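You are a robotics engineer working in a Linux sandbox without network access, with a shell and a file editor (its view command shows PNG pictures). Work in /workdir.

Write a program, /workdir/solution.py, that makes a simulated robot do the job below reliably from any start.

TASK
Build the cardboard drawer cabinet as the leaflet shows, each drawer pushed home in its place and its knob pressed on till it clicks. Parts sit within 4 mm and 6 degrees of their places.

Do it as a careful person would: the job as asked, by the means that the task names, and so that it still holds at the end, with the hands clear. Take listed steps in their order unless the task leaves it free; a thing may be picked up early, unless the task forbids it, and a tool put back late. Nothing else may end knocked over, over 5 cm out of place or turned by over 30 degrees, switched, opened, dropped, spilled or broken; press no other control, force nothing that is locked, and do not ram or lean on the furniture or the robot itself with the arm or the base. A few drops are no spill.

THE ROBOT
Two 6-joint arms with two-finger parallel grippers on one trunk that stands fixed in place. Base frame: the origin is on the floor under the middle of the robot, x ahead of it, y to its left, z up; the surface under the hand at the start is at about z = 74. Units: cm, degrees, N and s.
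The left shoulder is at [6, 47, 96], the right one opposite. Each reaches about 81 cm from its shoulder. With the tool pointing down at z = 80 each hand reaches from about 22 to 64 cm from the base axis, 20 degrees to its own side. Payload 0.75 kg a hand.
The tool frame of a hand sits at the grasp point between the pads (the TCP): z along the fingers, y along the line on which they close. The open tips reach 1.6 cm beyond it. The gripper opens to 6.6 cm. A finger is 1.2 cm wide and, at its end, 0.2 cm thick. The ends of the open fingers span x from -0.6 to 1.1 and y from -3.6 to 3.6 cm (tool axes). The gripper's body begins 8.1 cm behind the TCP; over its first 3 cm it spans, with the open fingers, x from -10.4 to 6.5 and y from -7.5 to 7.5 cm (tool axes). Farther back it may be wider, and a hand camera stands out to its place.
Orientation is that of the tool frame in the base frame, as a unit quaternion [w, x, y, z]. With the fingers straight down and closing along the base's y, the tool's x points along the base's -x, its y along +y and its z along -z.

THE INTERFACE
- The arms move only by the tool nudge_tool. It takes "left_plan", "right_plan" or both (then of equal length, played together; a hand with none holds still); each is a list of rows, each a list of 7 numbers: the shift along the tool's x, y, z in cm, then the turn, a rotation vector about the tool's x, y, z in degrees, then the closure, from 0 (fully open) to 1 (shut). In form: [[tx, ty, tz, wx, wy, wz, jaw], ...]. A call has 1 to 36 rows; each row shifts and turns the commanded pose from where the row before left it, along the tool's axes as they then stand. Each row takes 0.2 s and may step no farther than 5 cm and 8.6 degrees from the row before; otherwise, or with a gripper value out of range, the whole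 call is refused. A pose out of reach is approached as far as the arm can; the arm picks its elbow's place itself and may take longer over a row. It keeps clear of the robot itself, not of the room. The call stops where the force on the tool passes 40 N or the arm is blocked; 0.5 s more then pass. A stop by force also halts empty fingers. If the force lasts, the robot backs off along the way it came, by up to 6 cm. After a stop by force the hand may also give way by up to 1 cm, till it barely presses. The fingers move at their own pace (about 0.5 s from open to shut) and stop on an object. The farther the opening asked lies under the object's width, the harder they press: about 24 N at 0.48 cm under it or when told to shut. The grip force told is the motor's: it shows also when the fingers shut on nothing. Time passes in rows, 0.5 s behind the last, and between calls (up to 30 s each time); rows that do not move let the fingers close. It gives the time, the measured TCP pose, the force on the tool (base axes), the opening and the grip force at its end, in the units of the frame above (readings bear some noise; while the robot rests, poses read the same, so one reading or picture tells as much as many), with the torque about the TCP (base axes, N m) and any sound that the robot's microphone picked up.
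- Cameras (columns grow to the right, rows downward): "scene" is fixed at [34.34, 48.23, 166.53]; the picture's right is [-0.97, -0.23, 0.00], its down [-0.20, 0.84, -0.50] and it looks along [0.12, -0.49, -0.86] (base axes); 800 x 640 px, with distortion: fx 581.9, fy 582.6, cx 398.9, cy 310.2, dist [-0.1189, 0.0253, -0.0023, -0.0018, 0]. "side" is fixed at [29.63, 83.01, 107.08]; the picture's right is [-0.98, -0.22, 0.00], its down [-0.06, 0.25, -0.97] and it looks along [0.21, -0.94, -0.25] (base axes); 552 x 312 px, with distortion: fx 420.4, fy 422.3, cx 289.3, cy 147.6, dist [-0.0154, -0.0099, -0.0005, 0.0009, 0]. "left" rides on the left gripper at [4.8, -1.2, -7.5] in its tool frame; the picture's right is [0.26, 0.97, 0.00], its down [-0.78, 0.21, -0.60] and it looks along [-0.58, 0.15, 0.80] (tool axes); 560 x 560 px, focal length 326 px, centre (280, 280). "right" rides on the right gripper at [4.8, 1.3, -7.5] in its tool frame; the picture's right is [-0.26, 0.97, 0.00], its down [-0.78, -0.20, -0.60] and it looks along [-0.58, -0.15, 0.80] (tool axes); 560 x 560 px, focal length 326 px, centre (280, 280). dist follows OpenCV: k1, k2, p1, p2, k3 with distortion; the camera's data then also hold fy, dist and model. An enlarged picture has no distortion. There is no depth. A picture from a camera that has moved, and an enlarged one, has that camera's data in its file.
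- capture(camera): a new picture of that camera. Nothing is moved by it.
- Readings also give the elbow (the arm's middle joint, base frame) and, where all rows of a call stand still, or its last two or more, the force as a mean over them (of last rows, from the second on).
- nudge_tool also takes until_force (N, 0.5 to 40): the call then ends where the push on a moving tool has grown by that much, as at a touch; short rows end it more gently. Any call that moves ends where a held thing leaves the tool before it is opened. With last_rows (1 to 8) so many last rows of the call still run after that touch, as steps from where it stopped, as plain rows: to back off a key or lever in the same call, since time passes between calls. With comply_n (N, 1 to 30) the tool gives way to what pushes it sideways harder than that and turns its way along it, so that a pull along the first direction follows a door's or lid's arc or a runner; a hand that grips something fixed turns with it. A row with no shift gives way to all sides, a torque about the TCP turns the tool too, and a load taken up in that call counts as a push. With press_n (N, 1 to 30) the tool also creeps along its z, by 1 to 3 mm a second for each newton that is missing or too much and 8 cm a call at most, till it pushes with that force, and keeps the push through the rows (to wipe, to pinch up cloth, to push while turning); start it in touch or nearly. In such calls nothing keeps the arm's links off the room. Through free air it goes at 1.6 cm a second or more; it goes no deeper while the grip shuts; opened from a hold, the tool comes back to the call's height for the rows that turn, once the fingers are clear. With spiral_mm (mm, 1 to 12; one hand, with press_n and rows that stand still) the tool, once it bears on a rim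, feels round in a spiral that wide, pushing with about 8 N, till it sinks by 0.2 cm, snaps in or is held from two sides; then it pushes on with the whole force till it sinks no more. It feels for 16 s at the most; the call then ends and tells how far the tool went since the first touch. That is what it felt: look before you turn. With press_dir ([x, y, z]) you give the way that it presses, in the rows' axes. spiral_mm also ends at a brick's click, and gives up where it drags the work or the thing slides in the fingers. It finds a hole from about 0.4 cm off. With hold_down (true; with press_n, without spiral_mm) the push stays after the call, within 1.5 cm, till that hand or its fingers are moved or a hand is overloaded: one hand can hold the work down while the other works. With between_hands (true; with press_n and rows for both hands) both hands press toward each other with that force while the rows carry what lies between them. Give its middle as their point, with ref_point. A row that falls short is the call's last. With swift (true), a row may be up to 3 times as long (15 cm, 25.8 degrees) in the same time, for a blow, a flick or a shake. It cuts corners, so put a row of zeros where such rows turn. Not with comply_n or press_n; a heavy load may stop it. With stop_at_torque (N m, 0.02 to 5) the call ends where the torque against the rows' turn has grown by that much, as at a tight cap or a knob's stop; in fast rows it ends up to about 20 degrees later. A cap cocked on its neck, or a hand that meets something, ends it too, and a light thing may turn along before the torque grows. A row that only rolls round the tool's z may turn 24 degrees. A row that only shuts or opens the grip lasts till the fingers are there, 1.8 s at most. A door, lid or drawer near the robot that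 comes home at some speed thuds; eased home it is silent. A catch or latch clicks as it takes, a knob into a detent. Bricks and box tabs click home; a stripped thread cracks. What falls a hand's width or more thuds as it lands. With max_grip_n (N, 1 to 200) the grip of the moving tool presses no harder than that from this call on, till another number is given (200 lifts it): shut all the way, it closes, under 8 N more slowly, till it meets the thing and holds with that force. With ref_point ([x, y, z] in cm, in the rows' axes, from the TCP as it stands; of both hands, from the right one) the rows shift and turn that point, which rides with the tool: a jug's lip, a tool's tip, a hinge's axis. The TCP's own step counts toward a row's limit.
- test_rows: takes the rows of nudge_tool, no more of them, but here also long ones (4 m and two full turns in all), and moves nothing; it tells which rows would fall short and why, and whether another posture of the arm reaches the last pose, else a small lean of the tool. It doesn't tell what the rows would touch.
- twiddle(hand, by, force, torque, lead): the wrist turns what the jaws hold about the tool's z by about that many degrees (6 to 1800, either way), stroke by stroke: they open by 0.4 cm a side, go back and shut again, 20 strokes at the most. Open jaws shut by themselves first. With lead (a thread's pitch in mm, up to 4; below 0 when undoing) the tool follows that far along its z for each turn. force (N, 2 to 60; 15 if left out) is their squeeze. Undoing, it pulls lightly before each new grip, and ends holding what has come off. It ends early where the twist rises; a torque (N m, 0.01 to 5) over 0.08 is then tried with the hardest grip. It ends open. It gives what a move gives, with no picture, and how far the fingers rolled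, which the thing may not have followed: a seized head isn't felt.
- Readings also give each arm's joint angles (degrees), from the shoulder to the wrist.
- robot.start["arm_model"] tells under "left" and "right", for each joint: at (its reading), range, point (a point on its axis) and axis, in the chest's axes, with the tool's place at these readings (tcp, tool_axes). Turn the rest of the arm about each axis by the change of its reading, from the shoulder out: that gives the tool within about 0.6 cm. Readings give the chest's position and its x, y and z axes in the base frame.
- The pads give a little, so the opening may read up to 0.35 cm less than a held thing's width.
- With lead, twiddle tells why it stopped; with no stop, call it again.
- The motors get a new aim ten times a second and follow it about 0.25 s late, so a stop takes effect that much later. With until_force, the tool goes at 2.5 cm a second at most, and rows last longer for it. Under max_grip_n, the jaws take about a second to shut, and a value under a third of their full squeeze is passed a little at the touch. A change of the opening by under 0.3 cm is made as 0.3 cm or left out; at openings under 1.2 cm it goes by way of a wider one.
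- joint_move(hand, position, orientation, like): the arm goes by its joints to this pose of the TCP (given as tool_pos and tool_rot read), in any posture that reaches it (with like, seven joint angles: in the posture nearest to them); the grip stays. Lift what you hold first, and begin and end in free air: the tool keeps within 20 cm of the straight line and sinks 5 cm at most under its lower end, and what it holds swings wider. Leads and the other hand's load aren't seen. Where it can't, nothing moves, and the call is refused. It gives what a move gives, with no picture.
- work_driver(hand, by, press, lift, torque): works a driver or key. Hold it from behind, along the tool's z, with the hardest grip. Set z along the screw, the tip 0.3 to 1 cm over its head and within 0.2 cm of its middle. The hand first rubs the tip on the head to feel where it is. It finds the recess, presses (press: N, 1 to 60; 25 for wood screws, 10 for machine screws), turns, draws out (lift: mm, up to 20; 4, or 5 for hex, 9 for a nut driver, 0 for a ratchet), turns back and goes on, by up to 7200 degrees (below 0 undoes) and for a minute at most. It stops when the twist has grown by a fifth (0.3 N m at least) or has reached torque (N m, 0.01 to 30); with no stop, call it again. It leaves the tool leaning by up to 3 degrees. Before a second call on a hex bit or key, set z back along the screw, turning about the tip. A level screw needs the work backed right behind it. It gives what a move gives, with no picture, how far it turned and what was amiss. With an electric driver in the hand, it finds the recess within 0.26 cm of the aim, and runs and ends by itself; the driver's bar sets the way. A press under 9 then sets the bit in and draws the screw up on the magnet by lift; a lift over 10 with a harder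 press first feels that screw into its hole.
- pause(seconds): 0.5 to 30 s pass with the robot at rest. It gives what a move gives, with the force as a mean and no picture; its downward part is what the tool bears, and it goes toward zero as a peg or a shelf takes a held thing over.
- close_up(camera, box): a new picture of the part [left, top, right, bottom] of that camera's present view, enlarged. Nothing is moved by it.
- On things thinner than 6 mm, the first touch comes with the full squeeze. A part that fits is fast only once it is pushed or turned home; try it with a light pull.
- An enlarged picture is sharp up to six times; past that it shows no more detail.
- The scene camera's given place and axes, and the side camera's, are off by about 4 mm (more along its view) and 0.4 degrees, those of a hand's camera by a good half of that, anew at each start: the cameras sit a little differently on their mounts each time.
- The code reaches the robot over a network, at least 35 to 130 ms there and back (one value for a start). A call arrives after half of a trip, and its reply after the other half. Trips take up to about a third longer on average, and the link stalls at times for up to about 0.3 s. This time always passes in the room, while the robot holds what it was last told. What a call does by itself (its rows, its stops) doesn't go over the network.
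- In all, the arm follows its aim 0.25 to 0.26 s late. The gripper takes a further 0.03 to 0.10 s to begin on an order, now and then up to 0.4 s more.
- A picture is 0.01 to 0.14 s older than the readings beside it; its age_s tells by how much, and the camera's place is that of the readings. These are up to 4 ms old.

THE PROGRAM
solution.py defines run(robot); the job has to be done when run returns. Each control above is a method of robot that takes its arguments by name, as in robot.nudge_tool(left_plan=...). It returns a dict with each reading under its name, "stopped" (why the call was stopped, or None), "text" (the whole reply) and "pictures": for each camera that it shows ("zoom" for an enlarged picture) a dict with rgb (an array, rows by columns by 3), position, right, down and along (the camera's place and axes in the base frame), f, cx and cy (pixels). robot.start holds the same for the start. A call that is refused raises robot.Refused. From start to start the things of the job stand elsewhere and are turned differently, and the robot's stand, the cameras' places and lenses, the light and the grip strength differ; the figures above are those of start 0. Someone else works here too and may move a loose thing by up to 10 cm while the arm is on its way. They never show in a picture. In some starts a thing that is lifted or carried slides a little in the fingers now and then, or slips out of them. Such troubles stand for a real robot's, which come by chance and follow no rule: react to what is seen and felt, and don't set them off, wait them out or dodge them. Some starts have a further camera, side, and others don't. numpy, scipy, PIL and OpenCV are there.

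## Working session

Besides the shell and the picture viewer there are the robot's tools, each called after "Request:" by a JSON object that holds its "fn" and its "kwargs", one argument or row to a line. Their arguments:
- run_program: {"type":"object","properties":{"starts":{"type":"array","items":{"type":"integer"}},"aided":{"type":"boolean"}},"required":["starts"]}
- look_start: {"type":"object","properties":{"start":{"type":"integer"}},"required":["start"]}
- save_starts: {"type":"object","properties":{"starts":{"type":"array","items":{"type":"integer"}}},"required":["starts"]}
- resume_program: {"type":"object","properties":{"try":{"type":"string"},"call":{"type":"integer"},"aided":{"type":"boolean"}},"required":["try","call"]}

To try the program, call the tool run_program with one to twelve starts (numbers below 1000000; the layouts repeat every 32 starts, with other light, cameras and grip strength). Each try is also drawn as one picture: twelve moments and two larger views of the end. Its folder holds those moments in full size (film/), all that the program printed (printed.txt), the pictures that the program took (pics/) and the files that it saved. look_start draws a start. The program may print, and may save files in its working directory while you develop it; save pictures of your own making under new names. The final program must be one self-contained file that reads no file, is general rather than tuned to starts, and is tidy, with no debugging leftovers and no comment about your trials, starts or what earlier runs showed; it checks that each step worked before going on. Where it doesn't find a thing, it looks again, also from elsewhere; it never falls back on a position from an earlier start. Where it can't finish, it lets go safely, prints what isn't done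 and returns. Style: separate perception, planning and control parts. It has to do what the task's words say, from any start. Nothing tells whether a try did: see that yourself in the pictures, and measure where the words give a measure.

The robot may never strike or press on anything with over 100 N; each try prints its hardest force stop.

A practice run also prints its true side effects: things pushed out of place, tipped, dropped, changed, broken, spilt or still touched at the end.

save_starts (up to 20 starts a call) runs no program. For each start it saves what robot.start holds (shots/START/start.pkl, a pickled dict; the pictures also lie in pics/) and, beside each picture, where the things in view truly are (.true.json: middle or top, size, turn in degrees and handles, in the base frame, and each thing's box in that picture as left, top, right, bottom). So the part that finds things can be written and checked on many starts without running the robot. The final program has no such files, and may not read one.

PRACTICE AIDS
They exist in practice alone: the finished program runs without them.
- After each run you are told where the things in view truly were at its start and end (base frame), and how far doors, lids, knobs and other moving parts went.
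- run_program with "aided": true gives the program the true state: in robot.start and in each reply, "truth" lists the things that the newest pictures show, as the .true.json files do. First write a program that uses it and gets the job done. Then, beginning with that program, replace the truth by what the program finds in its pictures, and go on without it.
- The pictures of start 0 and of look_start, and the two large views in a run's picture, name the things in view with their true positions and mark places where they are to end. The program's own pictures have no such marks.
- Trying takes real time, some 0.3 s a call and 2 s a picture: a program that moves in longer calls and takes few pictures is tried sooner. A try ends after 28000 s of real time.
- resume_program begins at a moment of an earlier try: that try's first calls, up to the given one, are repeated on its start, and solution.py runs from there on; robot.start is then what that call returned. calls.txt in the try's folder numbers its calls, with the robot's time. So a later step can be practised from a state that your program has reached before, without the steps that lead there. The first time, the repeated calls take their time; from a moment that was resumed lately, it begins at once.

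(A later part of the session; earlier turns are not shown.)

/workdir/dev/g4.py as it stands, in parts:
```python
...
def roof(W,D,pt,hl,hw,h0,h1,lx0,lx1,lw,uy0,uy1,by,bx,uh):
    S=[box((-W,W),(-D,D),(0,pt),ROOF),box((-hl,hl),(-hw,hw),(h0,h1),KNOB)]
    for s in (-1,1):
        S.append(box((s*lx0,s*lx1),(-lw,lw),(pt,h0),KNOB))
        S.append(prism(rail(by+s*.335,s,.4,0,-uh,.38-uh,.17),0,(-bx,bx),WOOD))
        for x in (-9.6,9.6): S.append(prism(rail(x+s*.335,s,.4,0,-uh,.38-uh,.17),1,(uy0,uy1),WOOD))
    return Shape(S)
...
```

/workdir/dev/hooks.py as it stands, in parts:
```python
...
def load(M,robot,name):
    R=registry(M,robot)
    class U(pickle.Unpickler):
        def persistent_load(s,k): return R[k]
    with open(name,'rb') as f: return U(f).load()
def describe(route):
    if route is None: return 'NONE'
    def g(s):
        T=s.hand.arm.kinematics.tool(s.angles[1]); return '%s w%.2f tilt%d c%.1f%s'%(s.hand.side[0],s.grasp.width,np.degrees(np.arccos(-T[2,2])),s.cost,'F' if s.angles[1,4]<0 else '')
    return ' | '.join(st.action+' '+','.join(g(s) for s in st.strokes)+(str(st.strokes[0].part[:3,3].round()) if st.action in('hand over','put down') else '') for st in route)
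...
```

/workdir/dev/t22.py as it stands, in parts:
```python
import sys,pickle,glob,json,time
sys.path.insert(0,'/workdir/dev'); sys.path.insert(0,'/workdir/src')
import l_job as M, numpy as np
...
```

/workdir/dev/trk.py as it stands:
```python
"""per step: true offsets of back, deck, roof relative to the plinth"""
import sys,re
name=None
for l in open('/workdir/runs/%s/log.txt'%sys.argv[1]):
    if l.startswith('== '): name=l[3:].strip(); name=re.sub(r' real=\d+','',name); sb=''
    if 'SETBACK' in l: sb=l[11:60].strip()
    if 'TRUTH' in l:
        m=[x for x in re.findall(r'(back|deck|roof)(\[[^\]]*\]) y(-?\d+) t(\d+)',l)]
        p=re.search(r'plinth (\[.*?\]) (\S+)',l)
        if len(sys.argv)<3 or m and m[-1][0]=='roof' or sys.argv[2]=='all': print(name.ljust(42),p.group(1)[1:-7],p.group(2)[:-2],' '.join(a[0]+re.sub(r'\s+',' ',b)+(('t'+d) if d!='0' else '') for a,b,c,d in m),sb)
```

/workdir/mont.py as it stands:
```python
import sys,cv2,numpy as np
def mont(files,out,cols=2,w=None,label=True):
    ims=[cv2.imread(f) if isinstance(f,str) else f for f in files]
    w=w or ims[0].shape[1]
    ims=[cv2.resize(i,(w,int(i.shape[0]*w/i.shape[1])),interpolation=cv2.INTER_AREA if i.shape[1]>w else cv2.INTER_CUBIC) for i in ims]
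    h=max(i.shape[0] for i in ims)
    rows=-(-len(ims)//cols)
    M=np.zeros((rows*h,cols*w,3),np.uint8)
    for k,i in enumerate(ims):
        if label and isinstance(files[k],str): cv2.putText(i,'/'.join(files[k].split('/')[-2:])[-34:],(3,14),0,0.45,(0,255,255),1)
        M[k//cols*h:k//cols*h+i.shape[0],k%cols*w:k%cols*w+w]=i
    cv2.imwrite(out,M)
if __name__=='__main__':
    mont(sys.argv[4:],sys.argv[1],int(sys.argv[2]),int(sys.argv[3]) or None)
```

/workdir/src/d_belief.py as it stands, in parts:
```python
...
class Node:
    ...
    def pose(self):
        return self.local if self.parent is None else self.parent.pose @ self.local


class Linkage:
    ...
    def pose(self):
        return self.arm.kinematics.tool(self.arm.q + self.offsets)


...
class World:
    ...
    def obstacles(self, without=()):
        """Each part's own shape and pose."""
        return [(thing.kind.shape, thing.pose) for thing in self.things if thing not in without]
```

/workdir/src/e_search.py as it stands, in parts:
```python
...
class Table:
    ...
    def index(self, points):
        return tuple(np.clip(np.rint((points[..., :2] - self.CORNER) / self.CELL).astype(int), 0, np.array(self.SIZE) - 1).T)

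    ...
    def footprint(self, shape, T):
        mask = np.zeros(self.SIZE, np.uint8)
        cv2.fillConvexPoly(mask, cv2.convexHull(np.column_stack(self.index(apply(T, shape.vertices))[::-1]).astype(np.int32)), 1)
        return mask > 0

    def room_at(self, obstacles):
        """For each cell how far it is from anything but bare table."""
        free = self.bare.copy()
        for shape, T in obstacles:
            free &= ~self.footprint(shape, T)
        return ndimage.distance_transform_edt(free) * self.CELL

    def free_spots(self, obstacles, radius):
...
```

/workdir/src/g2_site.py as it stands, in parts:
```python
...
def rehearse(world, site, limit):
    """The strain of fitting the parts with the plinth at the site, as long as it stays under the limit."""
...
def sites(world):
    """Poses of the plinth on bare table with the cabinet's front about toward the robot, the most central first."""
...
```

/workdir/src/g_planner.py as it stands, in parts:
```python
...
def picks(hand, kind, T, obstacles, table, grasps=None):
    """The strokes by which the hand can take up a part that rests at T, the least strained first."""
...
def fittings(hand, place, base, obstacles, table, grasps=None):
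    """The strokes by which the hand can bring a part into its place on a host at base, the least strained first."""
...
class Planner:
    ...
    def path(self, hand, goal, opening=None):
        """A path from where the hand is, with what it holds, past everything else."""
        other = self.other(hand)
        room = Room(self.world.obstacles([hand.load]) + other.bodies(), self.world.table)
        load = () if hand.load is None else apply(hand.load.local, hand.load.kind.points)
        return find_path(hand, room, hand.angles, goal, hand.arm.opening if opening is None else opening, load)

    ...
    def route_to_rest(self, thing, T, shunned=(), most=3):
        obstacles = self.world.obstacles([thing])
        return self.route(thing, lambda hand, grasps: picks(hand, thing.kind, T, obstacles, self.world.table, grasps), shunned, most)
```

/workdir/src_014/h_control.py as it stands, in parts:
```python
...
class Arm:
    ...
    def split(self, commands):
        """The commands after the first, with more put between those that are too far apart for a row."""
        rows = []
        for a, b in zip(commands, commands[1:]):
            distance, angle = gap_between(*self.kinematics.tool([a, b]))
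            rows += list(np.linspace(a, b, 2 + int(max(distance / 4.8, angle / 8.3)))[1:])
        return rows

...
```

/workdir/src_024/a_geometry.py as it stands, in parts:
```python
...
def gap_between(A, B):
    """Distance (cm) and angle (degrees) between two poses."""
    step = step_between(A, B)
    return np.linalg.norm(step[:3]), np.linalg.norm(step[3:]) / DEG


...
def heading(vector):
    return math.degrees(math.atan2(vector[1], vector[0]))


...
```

View /workdir/v/m.png

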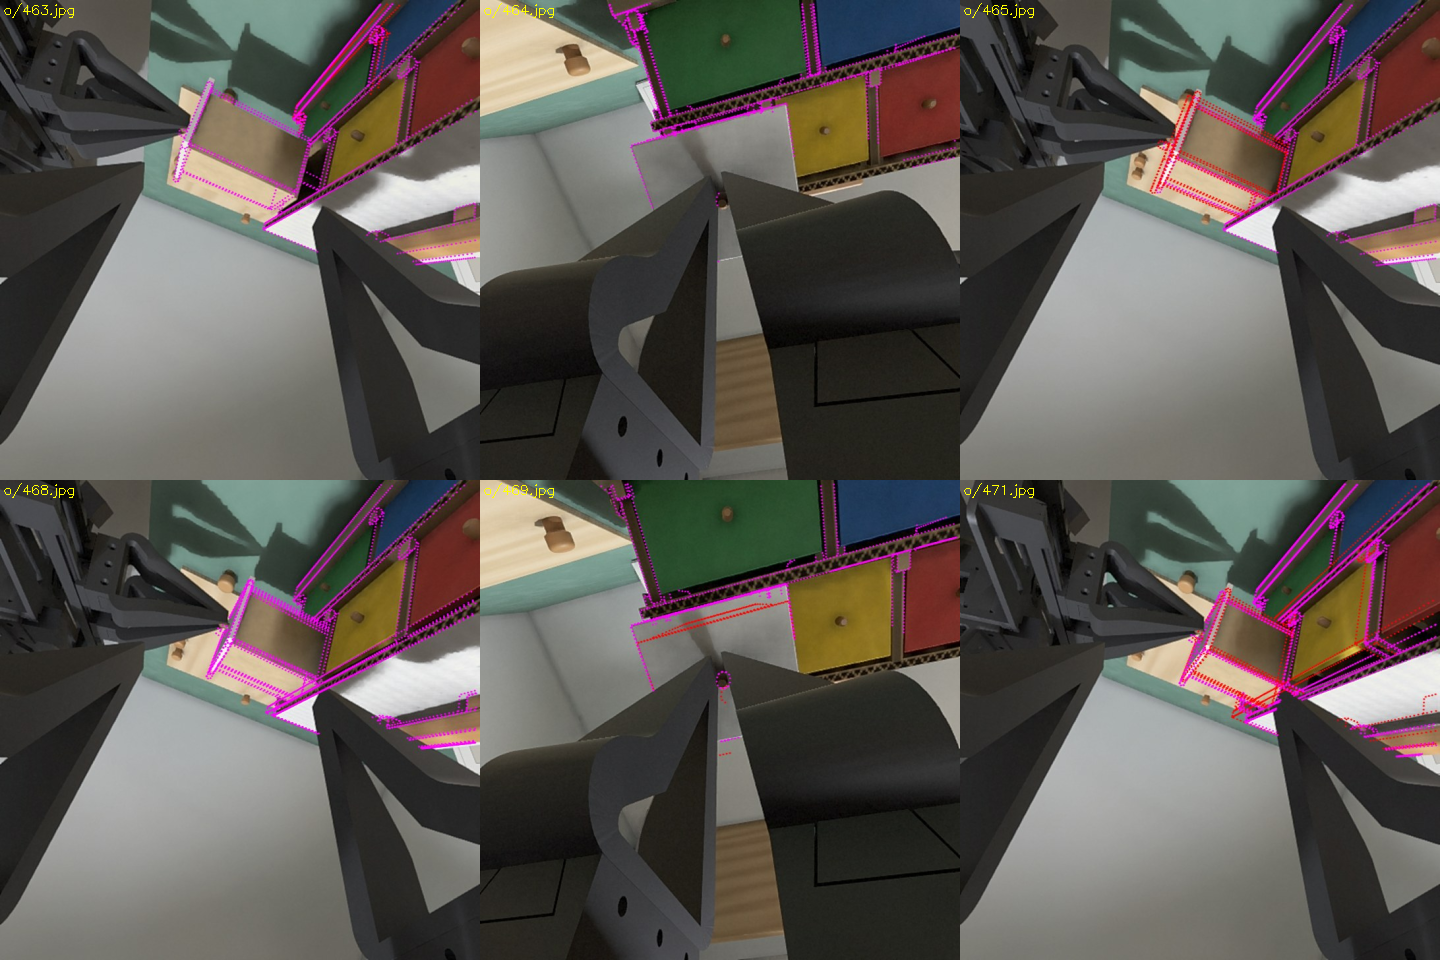

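```bash
cd /workdir; grep -n "found " runs/025_start8/log.txt | cut -c1-90 | grep drawer; awk '/^== red knob t=1611/{f=1} f{print} /^== white knob/{exit}' runs/025_start18/log.txt | grep -E "^==|route|advanced|watcher \[|SETB|bear|heard|built at|BELIEF" | sed 's/turned.*//; s/ 0\. *\]/]/; s/asked.*//' | cut -c1-175 | head -70
```

```text
6:  found green drawer [ 50.9 -29.7  78.9] margin 58
32:  found yellow drawer [ 43.4 -45.   79.3] margin 16
35:  found white drawer [ 36.9 -28.1  78.7] margin 7
44:  found blue drawer [ 51.7 -41.9  78.6] margin 34
47:  found red drawer [ 42.5 -35.6  79.2] margin 16
== red knob t=1611 call=1127 real=3967
  route put down r w1.72 tilt10 c0.8,r w1.72 tilt14 c0.2[ 58. -54.  74.] | fit r w1.72 tilt77 c0.9 9.2s
  route pick r w1.72 tilt15 c0.2 | fit r w1.72 tilt77 c0.9 0.7s
  route fit r w1.72 tilt76 c0.9 0.8s
    watcher ['left', 'right'] [46. 15. 98.]
   advanced to [ 0.05 -0.68 -0.   ] turn [-1.3  1.5  0.3] short 0.72 
   advanced to [ 0.02 -0.67  0.04 ] turn [-0.7  1.6 -0.2] short 0.70 
   advanced to [ 0.04 -0.66  0.05 ] turn [0.1 0.5 0.5] short 0.67 
   advanced to [-0.29 -0.74  0.05 ] turn [0.3 0.3 0.5] short 0.75 
   advanced to [-0.15 -0.73 -0.08 ] turn [-0.4  0.8  0.6] short 0.75 
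   advanced to [ 0.08 -0.18  0.05 ] turn [-0.7  0.6  0.5] short 0.20 
    bear left lead [-0.   0.8  0.6 -0.   0.2 -0. ] moved [-0.01  0.02 -0.03] 
    bear left lead [-0.   1.9  1.5 -0.   0.5 -0. ] moved [-0.05  0.05 -0.05] 
    bear right lead [-1.2 -0.  -0.1 -0.1  0.1 -0. ] moved [0.12 0.2  0.39] 
    bear right lead [-2.1 -0.  -0.1 -0.2  0.1 -0. ] moved [0.12 0.16 0.38] 
    bear right lead [-2.9 -0.1 -0.2 -0.2  0.2 -0. ] moved [0.16 0.12 0.41] 
    bear right lead [-3.7 -0.1 -0.2 -0.3  0.2 -0. ] moved [0.19 0.09 0.45] 
   t=1808 right   heard: snap
    bear right lead [-4.5 -0.1 -0.3 -0.4  0.3 -0. ] moved [0.23 0.07 0.42] 
    bear right lead [0. 0. 0. 0. 0.] moved [-0.01 -0.06 -0.05] 
    bear left lead [0. 0. 0. 0. 0.] moved [ 0.05 -0.09  0.04] 
    built at [0. 0.]
  BELIEF white[ 0.08 -0.02  0.02] green[-0.09 -0.2   0.1 ] roof[-0.    0.96  0.08] back[-0.17  0.43 -0.  ] deck[-0.03  0.36  0.04] yellow[-0.09 -0.03 ] blue[ 0.14 -0.18  0.16]
== yellow knob t=1816 call=1274 real=4451
  route pick r w1.72 tilt15 c0.1 | fit r w1.72 tilt76 c0.9F 0.9s
  route pick r w1.72 tilt15 c0.1 | fit r w1.72 tilt76 c0.9F 1.4s
  route fit r w1.72 tilt77 c1.3F 0.8s
    watcher ['left', 'right'] [39. 21. 93.]
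   advanced to [-0.12 -0.7   0.11 ] turn [ 0.1 -0.3  0.4] short 0.71 
   advanced to [-0.33 -0.71 -0.07 ] turn [-0.2 -1.   0.9] short 0.72 
   advanced to [-0.27 -0.7   0.31 ] turn [-0.2  0.   0.2] short 0.70 
   advanced to [-0.29 -0.7  -0.01 ] turn [ 0.  -0.7  1. ] short 0.70 
   advanced to [-0.25 -0.71  0.1  ] turn [-0.3 -1.2  0.5] short 0.73 
   advanced to [-0.27 -0.71  0.21 ] turn [ 0.6 -0.4 -0.7] short 0.71 
   advanced to [-0.28 -0.7   0.12 ] turn [-0.3 -0.9 -0.4] short 0.71 
   advanced to [-0.23 -0.69  0.27 ] turn [ 0.6 -0.3  0.2] short 0.70 
   advanced to [-0.17 -0.71  0.28 ] turn [-1.3 -0.8 -0.3] short 0.73 
   advanced to [-0.21 -0.7   0.14 ] turn [ 0.8 -0.8  0.7] short 0.71 
   advanced to [-0.18 -0.7   0.08 ] turn [0.1 0.1 0. ] short 0.71 
   advanced to [-0.07 -0.69  0.16 ] turn [ 0.5  0.1 -0.1] short 0.70 
   advanced to [-0.18 -0.7   0.08 ] turn [ 0.8 -0.3 -0.4] short 0.71 
   advanced to [ 0.08 -0.14 -0.08 ] turn [ 0.   1.4 -0.3] short 0.17 
    bear left lead [-0.   0.8  0.7 -0.   0.3 -0. ] moved [ 0.03 -0.08 -0.07] 
    bear left lead [ 0.   2.1  1.6 -0.   0.8 -0. ] moved [ 0.02  0.1  -0.08] 
    bear right lead [-1.1 -0.  -0.1 -0.  -0.1 ] moved [ 0.1   0.18 -0.04] 
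    bear right lead [-1.8 -0.  -0.2 -0.1 -0.1 ] moved [0.13 0.15 0.01] 
    bear right lead [-2.5 -0.1 -0.2 -0.1 -0.2 ] moved [0.14 0.14 0.06] 
   t=2150 right   heard: snap
    bear right lead [-3.2 -0.1 -0.3 -0.1 -0.2 ] moved [0.26 0.1  0.15] 
    bear right lead [0. 0. 0. 0. 0.] moved [-0.01 -0.02  0.  ] 
    bear left lead [0. 0. 0. 0. 0.] moved [ 0.09 -0.13  0.08] 
    built at [0. 0.]
  BELIEF white[ 0.08 -0.02  0.02] green[-0.09 -0.2   0.1 ] roof[ 0.11  4.79 -0.  ] back[-0.19  2.32 -0.23] deck[-0.06  2.18 -0.05] yellow[ 0.16 -0.19  0.05] blue[ 0.14 -0.18  
== white knob t=2158 call=1554 real=5444
```

```bash
cd /workdir; cat > dev/kn.py <<'EOF'
import sys,re,glob
for f in sorted(glob.glob('/workdir/runs/%s*/log.txt'%sys.argv[1])):
    name=None; out={}
    for l in open(f):
        if l.startswith('== '): name=' '.join(l.split()[1:3])
        if name and 'knob' in name:
            v=lambda: [float(x) for x in re.search(r'\[(.*?)\]',l).group(1).split()]
            if 'advance from' in l: a=v()
            if 'advanced to' in l:
                b=v(); out.setdefault(name,[]).append('ok' if b[1]>-0.55 else '(%d,%d>%d,%d)'%(a[0]*100,a[2]*100,b[0]*100,b[2]*100))
    print(f.split('/')[-2],' | '.join(k[0]+' '+' '.join(x[:6])+(' +%d'%(len(x)-6) if len(x)>6 else '') for k,x in out.items()))
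EOF
python dev/kn.py 025; grep -n -A14 "advance from" runs/025_start18/log.txt | awk -F'[-:]' '$1>0' | grep -E "advance from" | sed -n '62,66p' | cut -c1-100
```

```text
025_start10 b (1,1>-17,14) (0,-5>-19,19) ok | g ok | r (1,-4>-3,-7) ok | y ok | w (-1,-9>-19,35) (1,7>-19,38) (4,3>-21,22) ok
025_start11 b ok ok (4,13>-4,7) (-3,-6>-6,2) ok
025_start13 
025_start18 b ok | g ok | r (7,0>5,0) (5,-3>2,4) (-5,4>4,5) (-1,-3>-28,5) (-5,-5>-15,-8) ok | y (-3,-3>-12,11) (1,3>-33,-7) (5,0>-27,31) (1,1>-28,-1) (0,-3>-25,10) (-2,-3>-27,21) +8 | w (-5,3>-28,15) ok
025_start2 
025_start21 b (11,-5>-42,11) (-6,-8>-30,11) (6,-4>-25,6) (1,2>-32,0) (11,-15>-28,4) (-1,-3>-9,-3) | g ok | r ok | y ok | w ok
025_start25 
025_start27 b (1,4>-21,8) (-4,3>-21,0) ok | g (-3,-4>37,6) (-6,-3>38,-10) (6,18>18,-16) (3,-1>9,-14) ok | r (-1,-5>-10,18) ok | y ok | w ok
025_start4 b ok | g ok | r (10,10>-8,-21) ok | y (2,-1>-13,3) (-12,2>-25,8) (-2,-2>-27,-6) ok | w ok
025_start6 b ok | g (-4,6>-28,-15) (7,-1>-41,-12) (-7,-5>-42,-4) (-2,-5>-54,-9) (0,4>-39,-22) (3,1>-6,3) +24
025_start8 
025_start9 
4114:   advance from [ 0.05 -1.06  0.    0.  ] call=1450
4158:   advance from [ 0.03 -1.11  0.04  0.  ] call=1465
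4216:   advance from [-0.01 -1.1   0.03  0.  ] call=1482
4276:   advance from [ 0.04 -1.    0.04  0.  ] call=1495
4356:   advance from [ 0.06 -1.06 -0.    0.  ] call=1520
```

```bash
cd /workdir; awk '/^== green knob/{f=1} f{print}' runs/025_start6/log.txt | grep -v " -- " | awk '/^   #/{k=$1 $3; if(seen[k]++) next} {print}' | grep -E "route|advance|watcher|knob|green|SETB|settle" | cut -c1-125 | sed -n '14,62p'
```

```text
    watcher ['left', 'right'] [29. 13. 87.]
   #494 left green drawer s0.55 n261 c0.76 ok [-0.04 -0.   -0.01] [-0.2 -0.3 -0.5]
   #495 right green drawer s0.73 n212 c0.85 ok [-0.06  0.01 -0.01] [-0.3  0.2 -0. ]
   #494 left knob(held) s0.73 n39 c0.85 ok [-0.04 -0.22 -0.28] [ 0.1 -0.7  0.8]
   #495 right knob(held) s0.76 n71 c0.84 ok [-0.18 -0.05 -0.06] [-0.2  0.4 -0.3]
   #496 scene knob(held) s0.45 n119 c0.74 ok [-0.07  0.02 -0.02] [ 0.1 -0.6 -0.6]
   #498 left green drawer s0.46 n282 c0.78 ok [-0.02 -0.   -0.01] [-0.1 -0.1 -0.2]
   #499 right green drawer s0.55 n319 c0.84 ok [-0.04 -0.01 -0.01] [-0.1  0.1  0.1]
   #498 left knob(held) s0.61 n38 c0.86 ok [-0.03 -0.08 -0.02] [-0.4  0.4  0.2]
   #499 right knob(held) s0.62 n67 c0.91 ok [-0.11 -0.05  0.03] [-0.   0.4 -0.3]
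    settle 0.30 -> 0.07 in 1
   #500 left green drawer s0.45 n274 c0.77 ok [-0.02 -0.   -0.  ] [-0.1 -0.1 -0.1]
   #501 right green drawer s0.53 n300 c0.86 ok [-0.02 -0.   -0.01] [-0.1  0.1  0.1]
   #500 left knob(held) s0.54 n35 c0.89 ok [ 0.02 -0.05 -0.01] [-0.3  0.4  0.3]
   #501 right knob(held) s0.71 n68 c0.91 ok [-0.15 -0.06  0.04] [-0.3  0.4 -0.2]
    settle 0.17 -> 0.04 in 3
   #502 left green drawer s0.44 n271 c0.76 ok [-0.01 -0.01  0.  ] [ 0.  -0.1 -0.1]
   #503 right green drawer s0.52 n307 c0.82 ok [-0.02 -0.   -0.  ] [-0.   0.1  0.1]
   #502 left knob(held) s0.53 n35 c0.89 ok [ 0.02 -0.05 -0.01] [-0.3  0.3  0.3]
   #503 right knob(held) s0.70 n68 c0.91 ok [-0.16 -0.07  0.05] [-0.1  0.4 -0.2]
    settle 0.22 -> 0.07 in 6
   #504 left green drawer s0.46 n242 c0.76 ok [-0.01  0.02 -0.  ] [-0. -0. -0.]
   #505 right green drawer s0.51 n304 c0.87 ok [-0.01 -0.   -0.01] [-0.1  0.1  0.1]
   #504 left knob(held) s0.45 n34 c0.91 ok [ 0.   -0.07 -0.03] [-0.1  0.2  0.4]
   #505 right knob(held) s0.65 n68 c0.93 ok [-0.15 -0.05  0.06] [ 0.1  0.1 -0.2]
    settle 0.23 -> 0.04 in 1
   #506 left green drawer s0.42 n243 c0.76 ok [-0.    0.02 -0.  ] [-0.  -0.1 -0.1]
   #507 right green drawer s0.50 n301 c0.84 ok [-0.01 -0.   -0.02] [-0.   0.1  0.1]
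   #506 left knob(held) s0.42 n36 c0.88 ok [ 0.   -0.06 -0.03] [ 0.1 -0.   0.4]
   #507 right knob(held) s0.67 n69 c0.92 ok [-0.14 -0.05  0.07] [-0.2  0.4 -0.2]
    settle 0.20 -> 0.07 in 3
   advance from [-0.04 -1.1   0.06  0.  ] call=1044
   #508 left green drawer s0.43 n222 c0.76 ok [-0.01  0.04  0.02] [ 0.  -0.2  0.1]
   #509 right green drawer s0.89 n292 c0.88 ok [-0.01 -0.01  0.02] [-0.2  0.2  0.2]
   #508 left knob(held) s0.51 n32 c0.90 ok [ 0.03 -0.05  0.  ] [-1.8  2.4  0.4]
   #509 right knob(held) s0.59 n67 c0.93 ok [-0.16 -0.06  0.07] [-0.3 -0.3 -0.2]
   advanced to [-0.29 -0.72 -0.15  0.  ] turn [-0.7  1.  -0.4] short 0.74 asked [-0.  -0.2 -0. ]
   #511 left green drawer s0.43 n253 c0.76 ok [-0.01  0.01  0.  ] [-0.  -0.1  0. ]
   #512 right green drawer s0.89 n313 c0.85 ok [-0.   -0.02  0.02] [-0.3  0.1  0.1]
   #511 left knob(held) s0.49 n37 c0.88 ok [ 0.   -0.05 -0.02] [0.1 0.1 0.6]
   #512 right knob(held) s0.70 n69 c0.92 ok [-0.18 -0.07  0.07] [ 0.1 -0.3 -0.4]
    settle 0.31 -> 0.04 in 4
   #513 left green drawer s0.45 n244 c0.80 ok [ 0.01  0.01 -0.  ] [ 0.1  0.  -0. ]
   #514 right green drawer s0.88 n295 c0.90 ok [ 0. -0.  0.] [-0.2  0.1  0.1]
   #513 left knob(held) s0.44 n37 c0.89 ok [-0.   -0.04 -0.02] [ 0.1 -0.2  0.6]
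   #514 right knob(held) s0.68 n68 c0.93 ok [-0.14 -0.06  0.06] [-0.1  0.1 -0.3]
    settle 0.17 -> 0.06 in 2
   #515 left green drawer s0.41 n245 c0.79 ok [ 0.01 -0.01 -0.01] [ 0.  -0.  -0.1]
   #516 right green drawer s0.88 n299 c0.88 ok [ 0.   -0.01  0.02] [-0.2  0.1  0.1]
```

```bash
cd /workdir; cd runs/025_start6; python - <<'EOF'
import cv2,numpy as np,glob
print(sorted(glob.glob('pics/*'))[:3], len(glob.glob('pics/*')))
EOF
python ../../mont.py ../../v/m.png 2 700 o/506.jpg o/507.jpg o/508.jpg o/509.jpg; awk '$1>=1036 && $1<=1046' moves.txt | cut -c1-170
```

```text
['pics/000_left.json', 'pics/000_left.png', 'pics/000_right.json'] 1554
1036 right n 2 q [ 63.7  40.5  96.  -67.6  45.9 -63.8] dq [-0.   0.  -0.   0.5 -0.  -0.1] lead [ 0.4 -0.1  0.4  0.8  0.  -0.1] at [40.2 -7.8 79.3] F [0.1, -0.6, 2.5]
1039 right n 2 q [ 63.7  40.5  96.2 -68.   45.9 -63.8] dq [-0.  -0.2  0.4 -0.3  0.1 -0. ] lead [ 0.4 -1.6  0.5  0.6 -0.1 -0.1] at [40.2 -7.8 79.4] F [2.4, 7.0, -3.3]
1042 right n 2 q [ 63.7  40.3  96.4 -68.4  45.9 -63.8] dq [-0.1 -0.3  0.4 -0.3  0.1 -0.1] lead [ 0.4 -1.5  0.6  0.6 -0.1 -0.1] at [40.2 -7.9 79.4] F [2.5, 5.7, -3.6]
1043 right n 2 q [ 63.7  40.3  96.4 -68.5  45.9 -63.8] dq [ 0.  -0.   0.1 -0.  -0.  -0. ] lead [ 0.4 -1.5  0.6  0.6 -0.3 -0.1] at [40.2 -7.9 79.5] F [2.9, 6.3, -3.3]
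1044 right n 2 q [ 63.7  40.1  96.7 -68.7  45.4 -63.8] dq [ 0.  -0.1  0.3 -0.2 -0.5  0. ] lead [ 0.4 -1.4  0.4  0.8  0.  -0.1] at [40.1 -7.8 79.4] F [2.6, 4.8, -3.3]
1045 right n 5 q [ 63.2  40.7  95.7 -67.8  45.4 -64.7] dq [-0.5  0.6 -1.   0.8 -0.1 -1. ] lead [-0.1  0.1 -0.2  0.3 -0.2  0.1] at [40.5 -7.8 79.2] F [-4.4, -4.7, 2.4]
```

View /workdir/v/m.png

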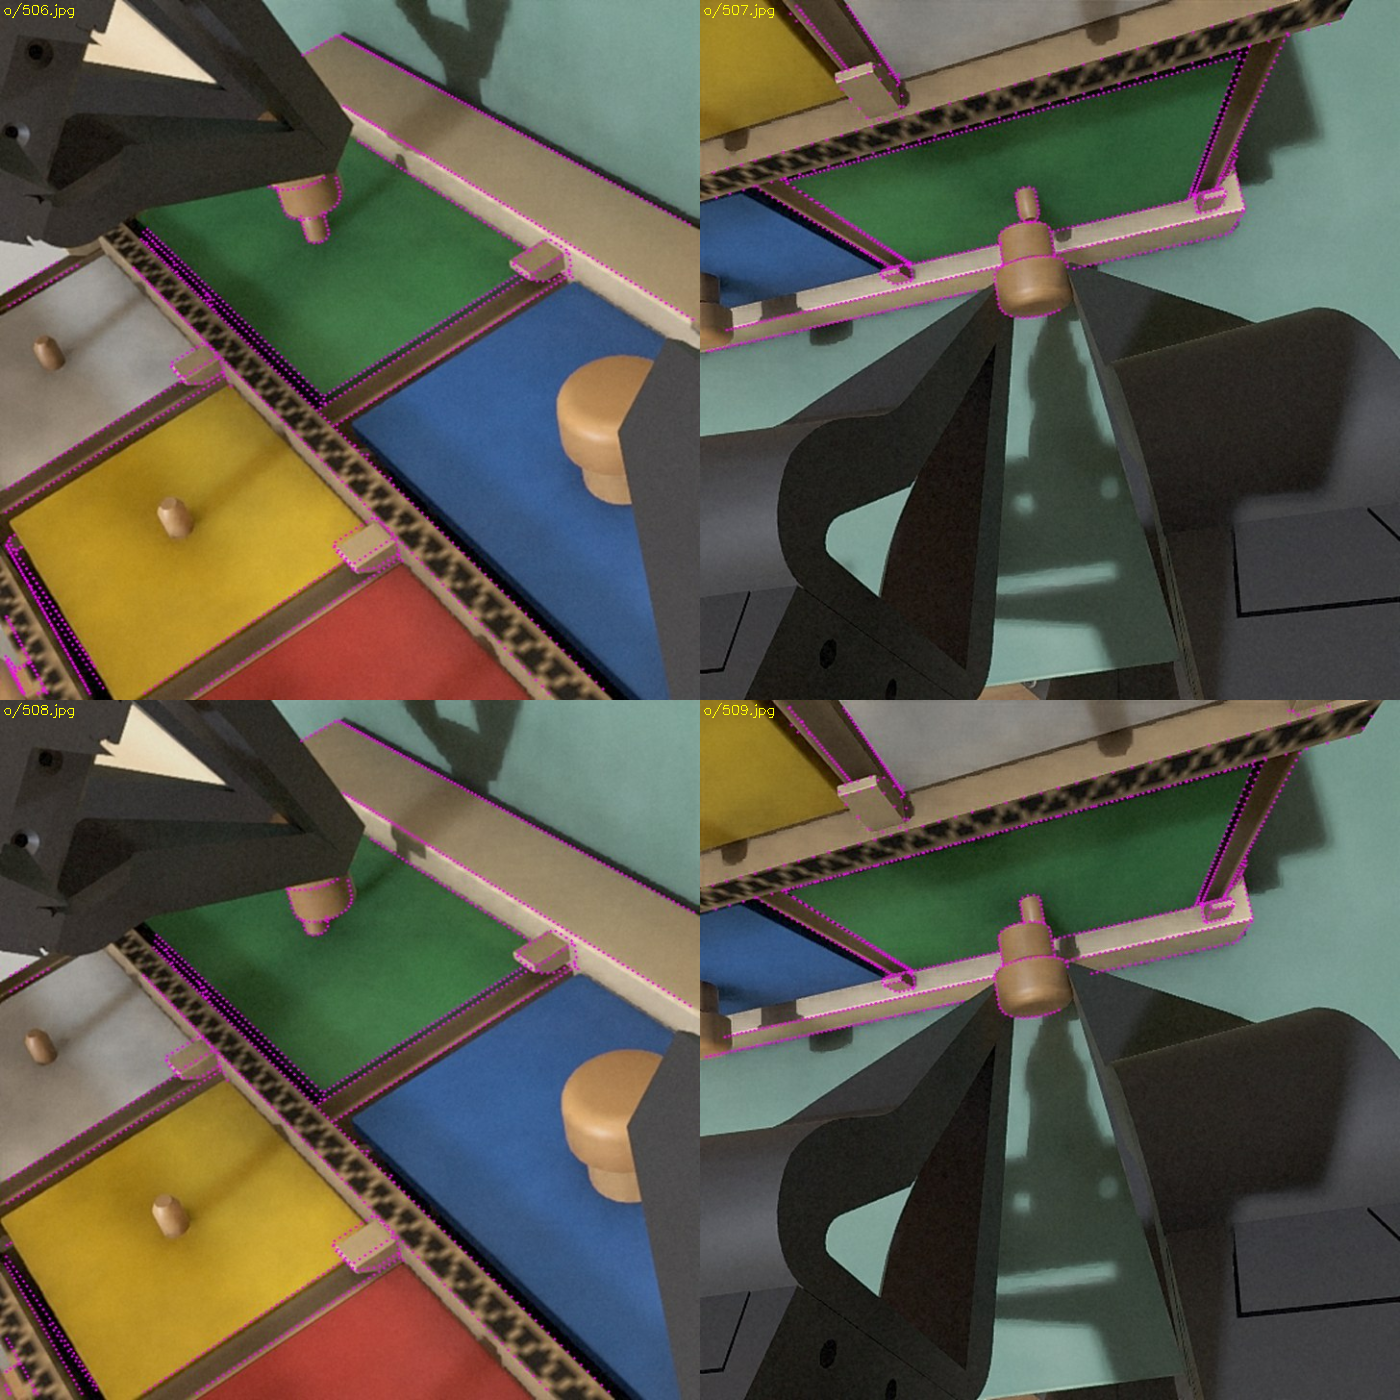

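```bash
cd /workdir; python dev/trk.py 025_start11 r | cut -c1-150 | head -16; echo; python dev/trk.py 025_start25 all | sed -n '11,24p' | cut -c1-160; for s in 11 25 2; do awk '/^== set out/{f=1} /^== back/{exit} f' runs/025_start$s/log.txt | grep -E "route|tow|SETB" | cut -c1-110 | awk '{k=substr($0,1,30)} k!=p{print} {p=k}' | head -5; done
```

```text
roof t=600 call=426                        49.3, -13.3 -137 b[0.1 4.5 7.9]t179 d[-0. -0.8 8.1] r[ 0. -0.1 14.8] 
blue drawer t=664 call=468                 49.3, -13.3 -137 b[0.1 4.5 7.9]t179 d[-0. -0.8 8.1] r[ 0. -0.1 14.8] the blue drawer has slipped out of the
blue drawer t=716 call=499                 49.3, -13.3 -137 b[0.1 4.5 7.9]t179 d[-0. -0.8 8.1] r[ 0. -0.1 14.8] the blue drawer is not where it was t=
blue drawer t=730 call=503                 50.0, -13.8 -142 b[0.1 4.5 7.9]t180 d[ 0. -0.8 8.1] r[ 0.1 -0.1 14.8] 
push blue drawer home t=830 call=579       50.0, -13.9 -142 b[0.1 4.5 7.9]t180 d[-0.1 -0.7 8.1] r[-0. 0. 14.8] 
green drawer t=861 call=605                50.0, -13.9 -142 b[0.1 4.5 7.9]t180 d[-0.1 -0.7 8.1] r[-0. 0. 14.8] 
push green drawer home t=936 call=664      50.0, -13.9 -142 b[0.1 4.5 7.9]t180 d[-0.1 -0.7 8.1] r[-0. 0. 14.8] 
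red drawer t=962 call=684                  50.5, -14.2 -145 b[0.1 4.9 7.9]t176 d[ 0. -0.3 8.1] r[ 0.2 1. 14.8] 
push red drawer home t=1072 call=767       50.9, -14.5 -148 b[-0. 5.1 8.1]t174 d[ 0. -0.1 8.1] r[ 0.1 1.3 14.9]t1 
yellow drawer t=1111 call=799              51.0, -14.5 -148 b[0.1 6.9 8.2]t155 d[-0.5 1.4 8.1] r[-0.6 4.7 14.8] 
push yellow drawer home t=1302 call=927    51.0, -14.5 -148 b[0.1 6.9 8.2]t155 d[-0.5 1.4 8.1] r[-0.6 4.7 14.8] the right arm finds no way out t=1321 
push yellow drawer home t=1321 call=931    51.0, -14.5 -148 b[0. 7. 8.2]t153 d[-0.6 1.5 8.1] r[-0.6 5. 14.8] 
white drawer t=1356 call=957               51.0, -14.5 -148 b[0. 7. 8.2]t153 d[-0.6 1.5 8.1] r[-0.6 5. 14.8] the right hand shut to 0.0 cm on the whit
white drawer t=1383 call=970               51.0, -14.5 -148 b[0. 7. 8.2]t153 d[-0.6 1.5 8.1] r[-0.6 5. 14.8] the right arm finds no way t=1422 call=99
white drawer t=1422 call=990               51.0, -14.5 -148 b[0. 7. 8.2]t153 d[-0.6 1.5 8.1] r[-0.6 5. 14.8] the right arm finds no way t=1429 call=99
white drawer t=1429 call=996               51.0, -14.5 -148 b[0. 7. 8.2]t153 d[-0.6 1.5 8.1] r[-0.6 5. 14.8] the right arm finds no way out t=1457 cal

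upper wall 4 t=596 call=412                48.5, -14.1 -142 b[-0.1 4.5 7.9]t180 d[-0.1 -0.8 8.1] 
roof t=641 call=450                        48.5, -14.1 -142 b[-0.1 4.8 7.9]t177 d[-0.4 -0.4 8.1] the left arm was stopped: stopped in row 2 (left
roof t=667 call=466                        48.6, -14.2 -141 b[-0.1 5. 7.9]t176 d[ 0.1 -0.2 8.1] a pose is out of the left arm's reach t=671 call=
roof t=671 call=470                        48.6, -14.2 -141 b[-0.1 5. 7.9]t175 d[ 0.3 -0.1 8.1] a pose is out of the left arm's reach t=678 call=
roof t=678 call=474                        48.6, -14.2 -141 b[-0.1 4.5 7.9]t179 d[ 0. -0.8 8.1] r[-0.3 -0.2 14.8] 
blue drawer t=782 call=563                 48.7, -14.3 -141 b[-0. 4.4 7.9]t180 d[ 0. -0.8 8.1] r[-0.2 -0.2 14.8] 
push blue drawer home t=870 call=633       48.7, -14.3 -141 b[-0. 4.4 7.9]t180 d[ 0. -0.8 8.1] r[-0.1 -0.2 14.8] 
green drawer t=896 call=656                48.7, -14.3 -141 b[-0. 4.4 7.9]t180 d[ 0. -0.8 8.1] r[-0.1 -0.2 14.8] 
push green drawer home t=994 call=730      48.7, -14.3 -141 b[0. 4.5 7.9]t180 d[-0.1 -0.7 8.1] r[-0.2 -0.1 14.8] 
red drawer t=1023 call=753                 48.7, -14.3 -141 b[-0. 5. 8.]t175 d[ 0.1 -0.7 8.1] r[ 0.2 1.5 14.9]t1 the red drawer does not sit in its place t=1184
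red drawer t=1184 call=863                 48.7, -14.3 -141 b[-0. 5. 8.]t175 d[ 0.1 -0.7 8.1] r[ 0.2 1.5 14.9]t1 the red drawer is not where it was t=1390 call=
red drawer t=1390 call=915                 48.7, -14.3 -141 b[-0. 5. 8.]t175 d[ 0.1 -0.7 8.1] r[ 0.2 1.5 14.9]t1 the red drawer is not where it was t=1535 call=
red drawer t=1535 call=954                 48.7, -14.3 -141 b[-0. 5. 8.]t175 d[ 0.1 -0.7 8.1] r[ 0.2 1.5 14.9]t1 the red drawer is not where it was t=1721 call=
red drawer t=1721 call=1001                48.7, -14.3 -141 b[-0. 5. 8.]t175 d[ 0.1 -0.7 8.1] r[ 0.2 1.5 14.9]t1 the cabinet is nowhere to be seen t=1738 call=1
 tow plinth   t=80 call=31 real=734
  route pick r w1.49 tilt30 c1.4 | fit r w1.49 tilt29 c0.4 0.6s
  route pick r w1.49 tilt20 c1.0 | fit r w1.49 tilt19 c0.2 0.5s
  route pick r w1.49 tilt40 c2.0 | fit r w1.49 tilt40 c0.7 0.4s
  route pick r w1.49 tilt20 c1.0 | fit r w1.49 tilt20 c0.2 0.5s
 tow plinth   t=102 call=43 real=959
  route pick r w1.49 tilt20 c1.0 | fit r w1.49 tilt20 c0.8 0.1s
  route pick r w1.49 tilt30 c1.6 | fit r w1.49 tilt29 c1.2 0.1s
  route pick r w1.49 tilt20 c1.1 | fit r w1.49 tilt19 c0.2 0.1s
  route pick r w1.49 tilt30 c1.6 | fit r w1.49 tilt29 c0.4 0.2s
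  route NONE 0.4s
  route NONE 0.3s
  route NONE 0.4s
  route NONE 0.3s
  route NONE 0.4s
```

```bash
cd /workdir; cat > dev/t23.py <<'EOF'
import sys,glob,time,math
sys.path.insert(0,'/workdir/dev'); sys.path.insert(0,'/workdir/src')
import l_job as M, numpy as np, hooks, cv2
class R: pass
def ck(run,pat,i=0):
    fs=sorted(glob.glob('/workdir/runs/%s/ck_%s*.pkl'%(run,pat)),key=lambda s:int(s.split('_')[-1][:-4]))
    return hooks.load(M,R(),fs[i])[0]
if __name__=='__main__':
  for run,pat in [a.split(':') for a in sys.argv[1:]]:
    job=ck(run,pat); w=job.world; P=w.plinth
    S=M.sites(w); d=[]
    for T in S:
        if len(d)<40 and not any(a<2.5 and b<12 for a,b in (M.gap_between(T,o) for o in d)): d.append(T)
    print(run,'at',P.pose[:2,3],round(M.heading(P.pose[:3,0])),'cost %.0f'%M.rehearse(w,P.pose,200),len(S),len(d))
    for T in d[:9]:
        r=job.planner.route_to_rest(P,T,most=1)
        print('   ',T[:2,3],round(M.heading(T[:3,0])),'%.0f'%M.rehearse(w,T,200),hooks.describe(r))
    im=np.repeat((w.table.bare*200).astype(np.uint8)[...,None],3,2)
    for t in w.things: im[w.table.footprint(t.shape,t.pose),2]=255; im[w.table.footprint(t.shape,t.pose),1]=0
    cv2.imwrite('v/tab_%s.png'%run,cv2.resize(im[::-1,::-1],None,fx=2,fy=2,interpolation=0))
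EOF
OMP_NUM_THREADS=1 python dev/t23.py 025_start11:back 025_start25:back 025_start2:set_out; python mont.py v/m.png 2 600 v/tab_025_start11.png v/tab_025_start25.png v/tab_025_start2.png
```

```text
025_start11 at [ 48.88 -13.08] -137 cost 27 648 40
    [50. -7.] -90 26 pick r w1.49 tilt30 c1.4 | fit r w1.49 tilt29 c0.4
    [52. -9.] -90 30 pick r w1.49 tilt30 c1.4 | fit r w1.49 tilt30 c0.4
    [ 50. -11.] -90 30 pick r w1.49 tilt20 c1.0 | fit r w1.49 tilt19 c0.2
    [54. -7.] -90 30 pick r w1.49 tilt40 c2.0 | fit r w1.49 tilt40 c0.7
    [48. -9.] -90 26 pick r w1.49 tilt20 c1.0 | fit r w1.49 tilt20 c0.2
    [ 52. -13.] -90 35 pick r w1.49 tilt20 c1.0 | fit r w1.49 tilt19 c0.2
    [50. -8.] -70 27 pick r w1.49 tilt20 c1.0 | fit r w1.49 tilt19 c0.1
    [ 54. -11.] -90 34 pick r w1.49 tilt30 c1.4 | fit r w1.49 tilt30 c0.3
    [ 52. -10.] -70 33 pick r w1.49 tilt20 c1.0 | fit r w1.49 tilt20 c0.1
025_start25 at [ 49.09 -13.86] -141 cost 31 568 40
    [50. -7.] -90 27 pick r w1.49 tilt20 c1.0 | fit r w1.49 tilt20 c0.8
    [52. -9.] -90 31 pick r w1.49 tilt20 c1.0 | fit r w1.49 tilt20 c0.8
    [ 50. -11.] -90 30 pick r w1.49 tilt20 c1.1 | fit r w1.49 tilt19 c0.2
    [54. -7.] -90 30 pick r w1.49 tilt30 c1.6 | fit r w1.49 tilt29 c1.2
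    [48. -9.] -90 26 pick r w1.49 tilt20 c1.1 | fit r w1.49 tilt19 c0.2
    [ 52. -13.] -90 35 pick r w1.49 tilt20 c1.1 | fit r w1.49 tilt19 c0.2
    [50. -8.] -70 28 pick r w1.49 tilt20 c1.1 | fit r w1.49 tilt19 c0.1
    [ 54. -11.] -90 34 pick r w1.49 tilt30 c1.6 | fit r w1.49 tilt29 c0.4
    [ 52. -10.] -70 32 pick r w1.49 tilt20 c1.1 | fit r w1.49 tilt20 c0.2
025_start2 at [56.17 -3.01] 150 cost inf 327 40
    [52. -5.] -80 28 NONE
    [54. -3.] -90 25 NONE
    [54. -7.] -80 inf NONE
    [50. -3.] -80 24 NONE
    [56. -5.] -90 33 NONE
    [50. -7.] -70 inf NONE
    [52. -1.] -90 23 NONE
    [52. -9.] -80 inf NONE
    [52. -3.] -110 23 NONE
```

View /workdir/v/m.png

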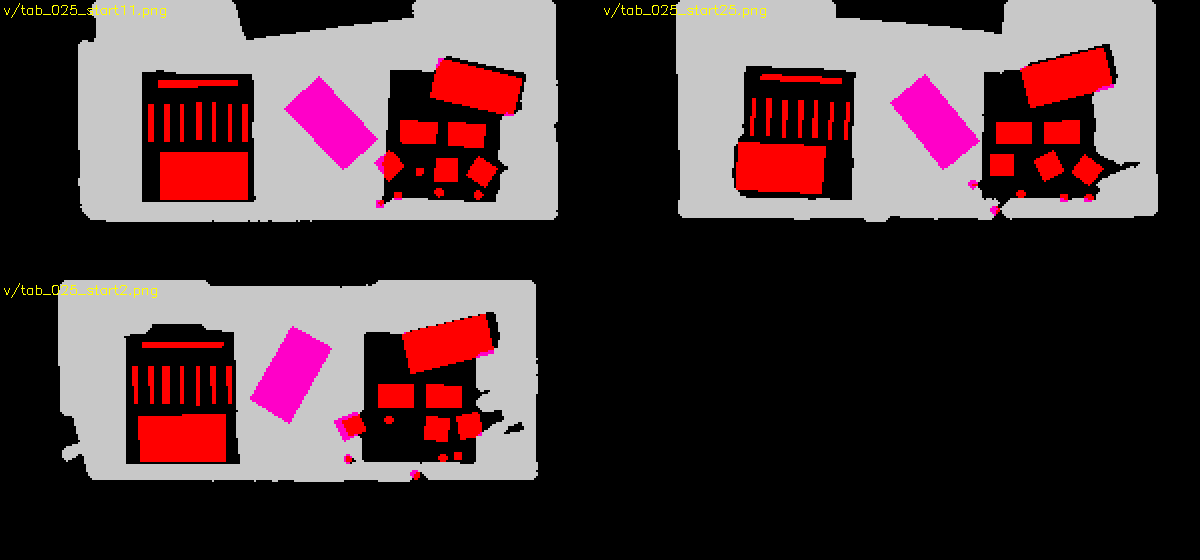

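```bash
cd /workdir; cat > dev/t24.py <<'EOF'
from t23 import *
job=ck('025_start2','set_out'); w=job.world; P=w.plinth; S=M.sites(w); ob=w.obstacles([P])
print('spots',w.table.free_spots(ob,10.1),w.table.room_at(ob).max())
for h in w.hands.values(): print(h.side,[(round(s.cost,1),M.PLINTH.grasps.index(s.grasp)) for s in M.picks(h,M.PLINTH,P.pose,ob,w.table)],[(round(s.cost,1),M.PLINTH.grasps.index(s.grasp)) for s in M.picks(h,M.PLINTH,S[0],ob,w.table)])
for T in S[:3]: print(T[:2,3],hooks.describe(job.planner.route_to_rest(P,T,most=2)))
for run in ('025_start9','025_start13'):
    job=ck(run,'roof',1); w=job.world; roof=[t for t in w.things if t.kind is M.ROOF][0]; place=[p for p in M.LEAFLET if p.kind is M.ROOF][0]; ob=w.obstacles([roof])
    print(run,roof.middle,roof.loose,roof.certain,roof.pose[:3,2])
    for h in w.hands.values(): print(h.side,np.degrees(h.angles).round(),[(round(float(s.cost),1),M.ROOF.grasps.index(s.grasp)) for s in M.picks(h,M.ROOF,roof.pose,ob,w.table)],[(round(float(s.cost),1),M.ROOF.grasps.index(s.grasp)) for s in M.fittings(h,place,w.plinth.pose,ob,w.table)][:12])
EOF
cd dev; OMP_NUM_THREADS=1 python t24.py; cd ..; awk '/^== roof/{n++} n==1' runs/025_start13/log.txt | grep -v " -- " | cut -c1-130 | tail -12;  awk '/^== roof/{n++} n==1' runs/025_start9/log.txt | grep -v " -- " | cut -c1-130 | tail -5
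```

```text
spots [array([61.5, -5. ]), array([55.5, -4. ]), array([49.5, -2. ]), array([43.5, -1.5]), array([ 56., -10.]), array([61.,  1.])] 16.194134740701646
left [] []
right [(np.float64(1.1), 0), (np.float64(3.2), 2), (np.float64(7.9), 5)] [(np.float64(0.7), 15), (np.float64(0.7), 14), (np.float64(2.3), 12), (np.float64(2.6), 13), (np.float64(6.5), 10), (np.float64(7.8), 11)]
[52. -5.] NONE
[52. -4.] NONE
[52. -3.] NONE
025_start9 [41.56 24.73 76.14] True False [0.01 0.   1.  ]
left [-58.  19.  98.  25.  77. -47.] [(0.0, 12), (0.1, 10), (0.1, 14), (0.1, 8), (0.2, 13), (0.2, 11), (0.3, 15), (0.3, 9), (0.3, 16), (1.3, 6), (0.4, 7), (0.4, 17), (0.5, 18), (0.5, 5), (0.7, 19), (0.8, 3), (0.9, 20), (1.0, 21), (1.2, 22)] [(1.6, 0), (2.2, 2), (4.5, 43), (4.5, 31), (3.2, 30), (3.2, 42)]
right [  4.  18. 115.  64.  70. -96.] [] [(0.0, 14), (0.1, 16), (0.3, 18), (0.3, 13), (0.4, 15), (0.5, 17), (0.6, 20), (0.7, 19), (1.0, 22), (1.0, 21), (1.3, 11), (1.5, 23)]
025_start13 [35.77 25.3  76.33] True False [-0.  0.  1.]
left [-65.  54.  57.  70.  41. -89.] [(0.0, 11), (0.1, 13), (0.1, 9), (0.1, 15), (0.2, 10), (0.2, 12), (0.3, 8), (0.3, 14), (0.3, 17), (0.3, 7), (0.4, 16), (0.5, 6), (0.5, 19), (0.5, 18), (0.6, 5), (0.7, 4), (0.8, 20), (0.9, 21), (1.0, 3), (1.0, 2), (1.1, 22), (1.4, 1)] [(2.8, 33), (2.9, 32), (3.0, 45), (4.5, 43), (3.2, 30), (3.2, 42), (4.6, 31), (3.3, 44), (3.6, 35), (5.0, 34)]
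right [  4. -39. 116.   0.  82.  -0.] [] [(0.3, 18), (0.5, 17), (0.5, 20), (0.7, 19), (0.9, 22), (1.0, 21), (1.4, 23), (4.6, 46), (3.2, 45), (3.4, 47), (3.4, 44), (5.1, 34)]
== roof t=553 call=425 real=1605
  route pick l w1.34 tilt0 c0.0 | put down l w1.34 tilt0 c0.2,r w1.34 tilt29 c0.3[36. -0. 75.] | fit r w1.34 tilt30 c0.3 0.4s
 pick roof  t=553 call=425 real=1605
!! SETBACK the left arm finds no way t=562 call=426
  TRUTH plinth [54.1, -2.8, 75.7] -111.0 wall[ 9.5 -0.3 11. ] y0 t0; wall[ 3.2 -0.4 11. ] y0 t0; wall[-3.2 -0.3 11. ] y0 t0; wall[
  BELIEF deck[ 0.01  0.1  -0.02] back[-0.04  0.05  0.01]
== roof t=659 call=481 real=1902
  route NONE 1.4s
!! SETBACK there is no way to move the roof t=659 call=481
  TRUTH plinth [46.0, -6.1, 75.7] -108.0 wall[ 9.6 -0.5 11. ] y0 t0; wall[ 3.2 -0.5 11. ] y0 t0; wall[-3.2 -0.3 11. ] y0 t0; wall[
  BELIEF deck[ 0.02 -0.02 -0.01] back[-0.04 -0.    0.03]
```

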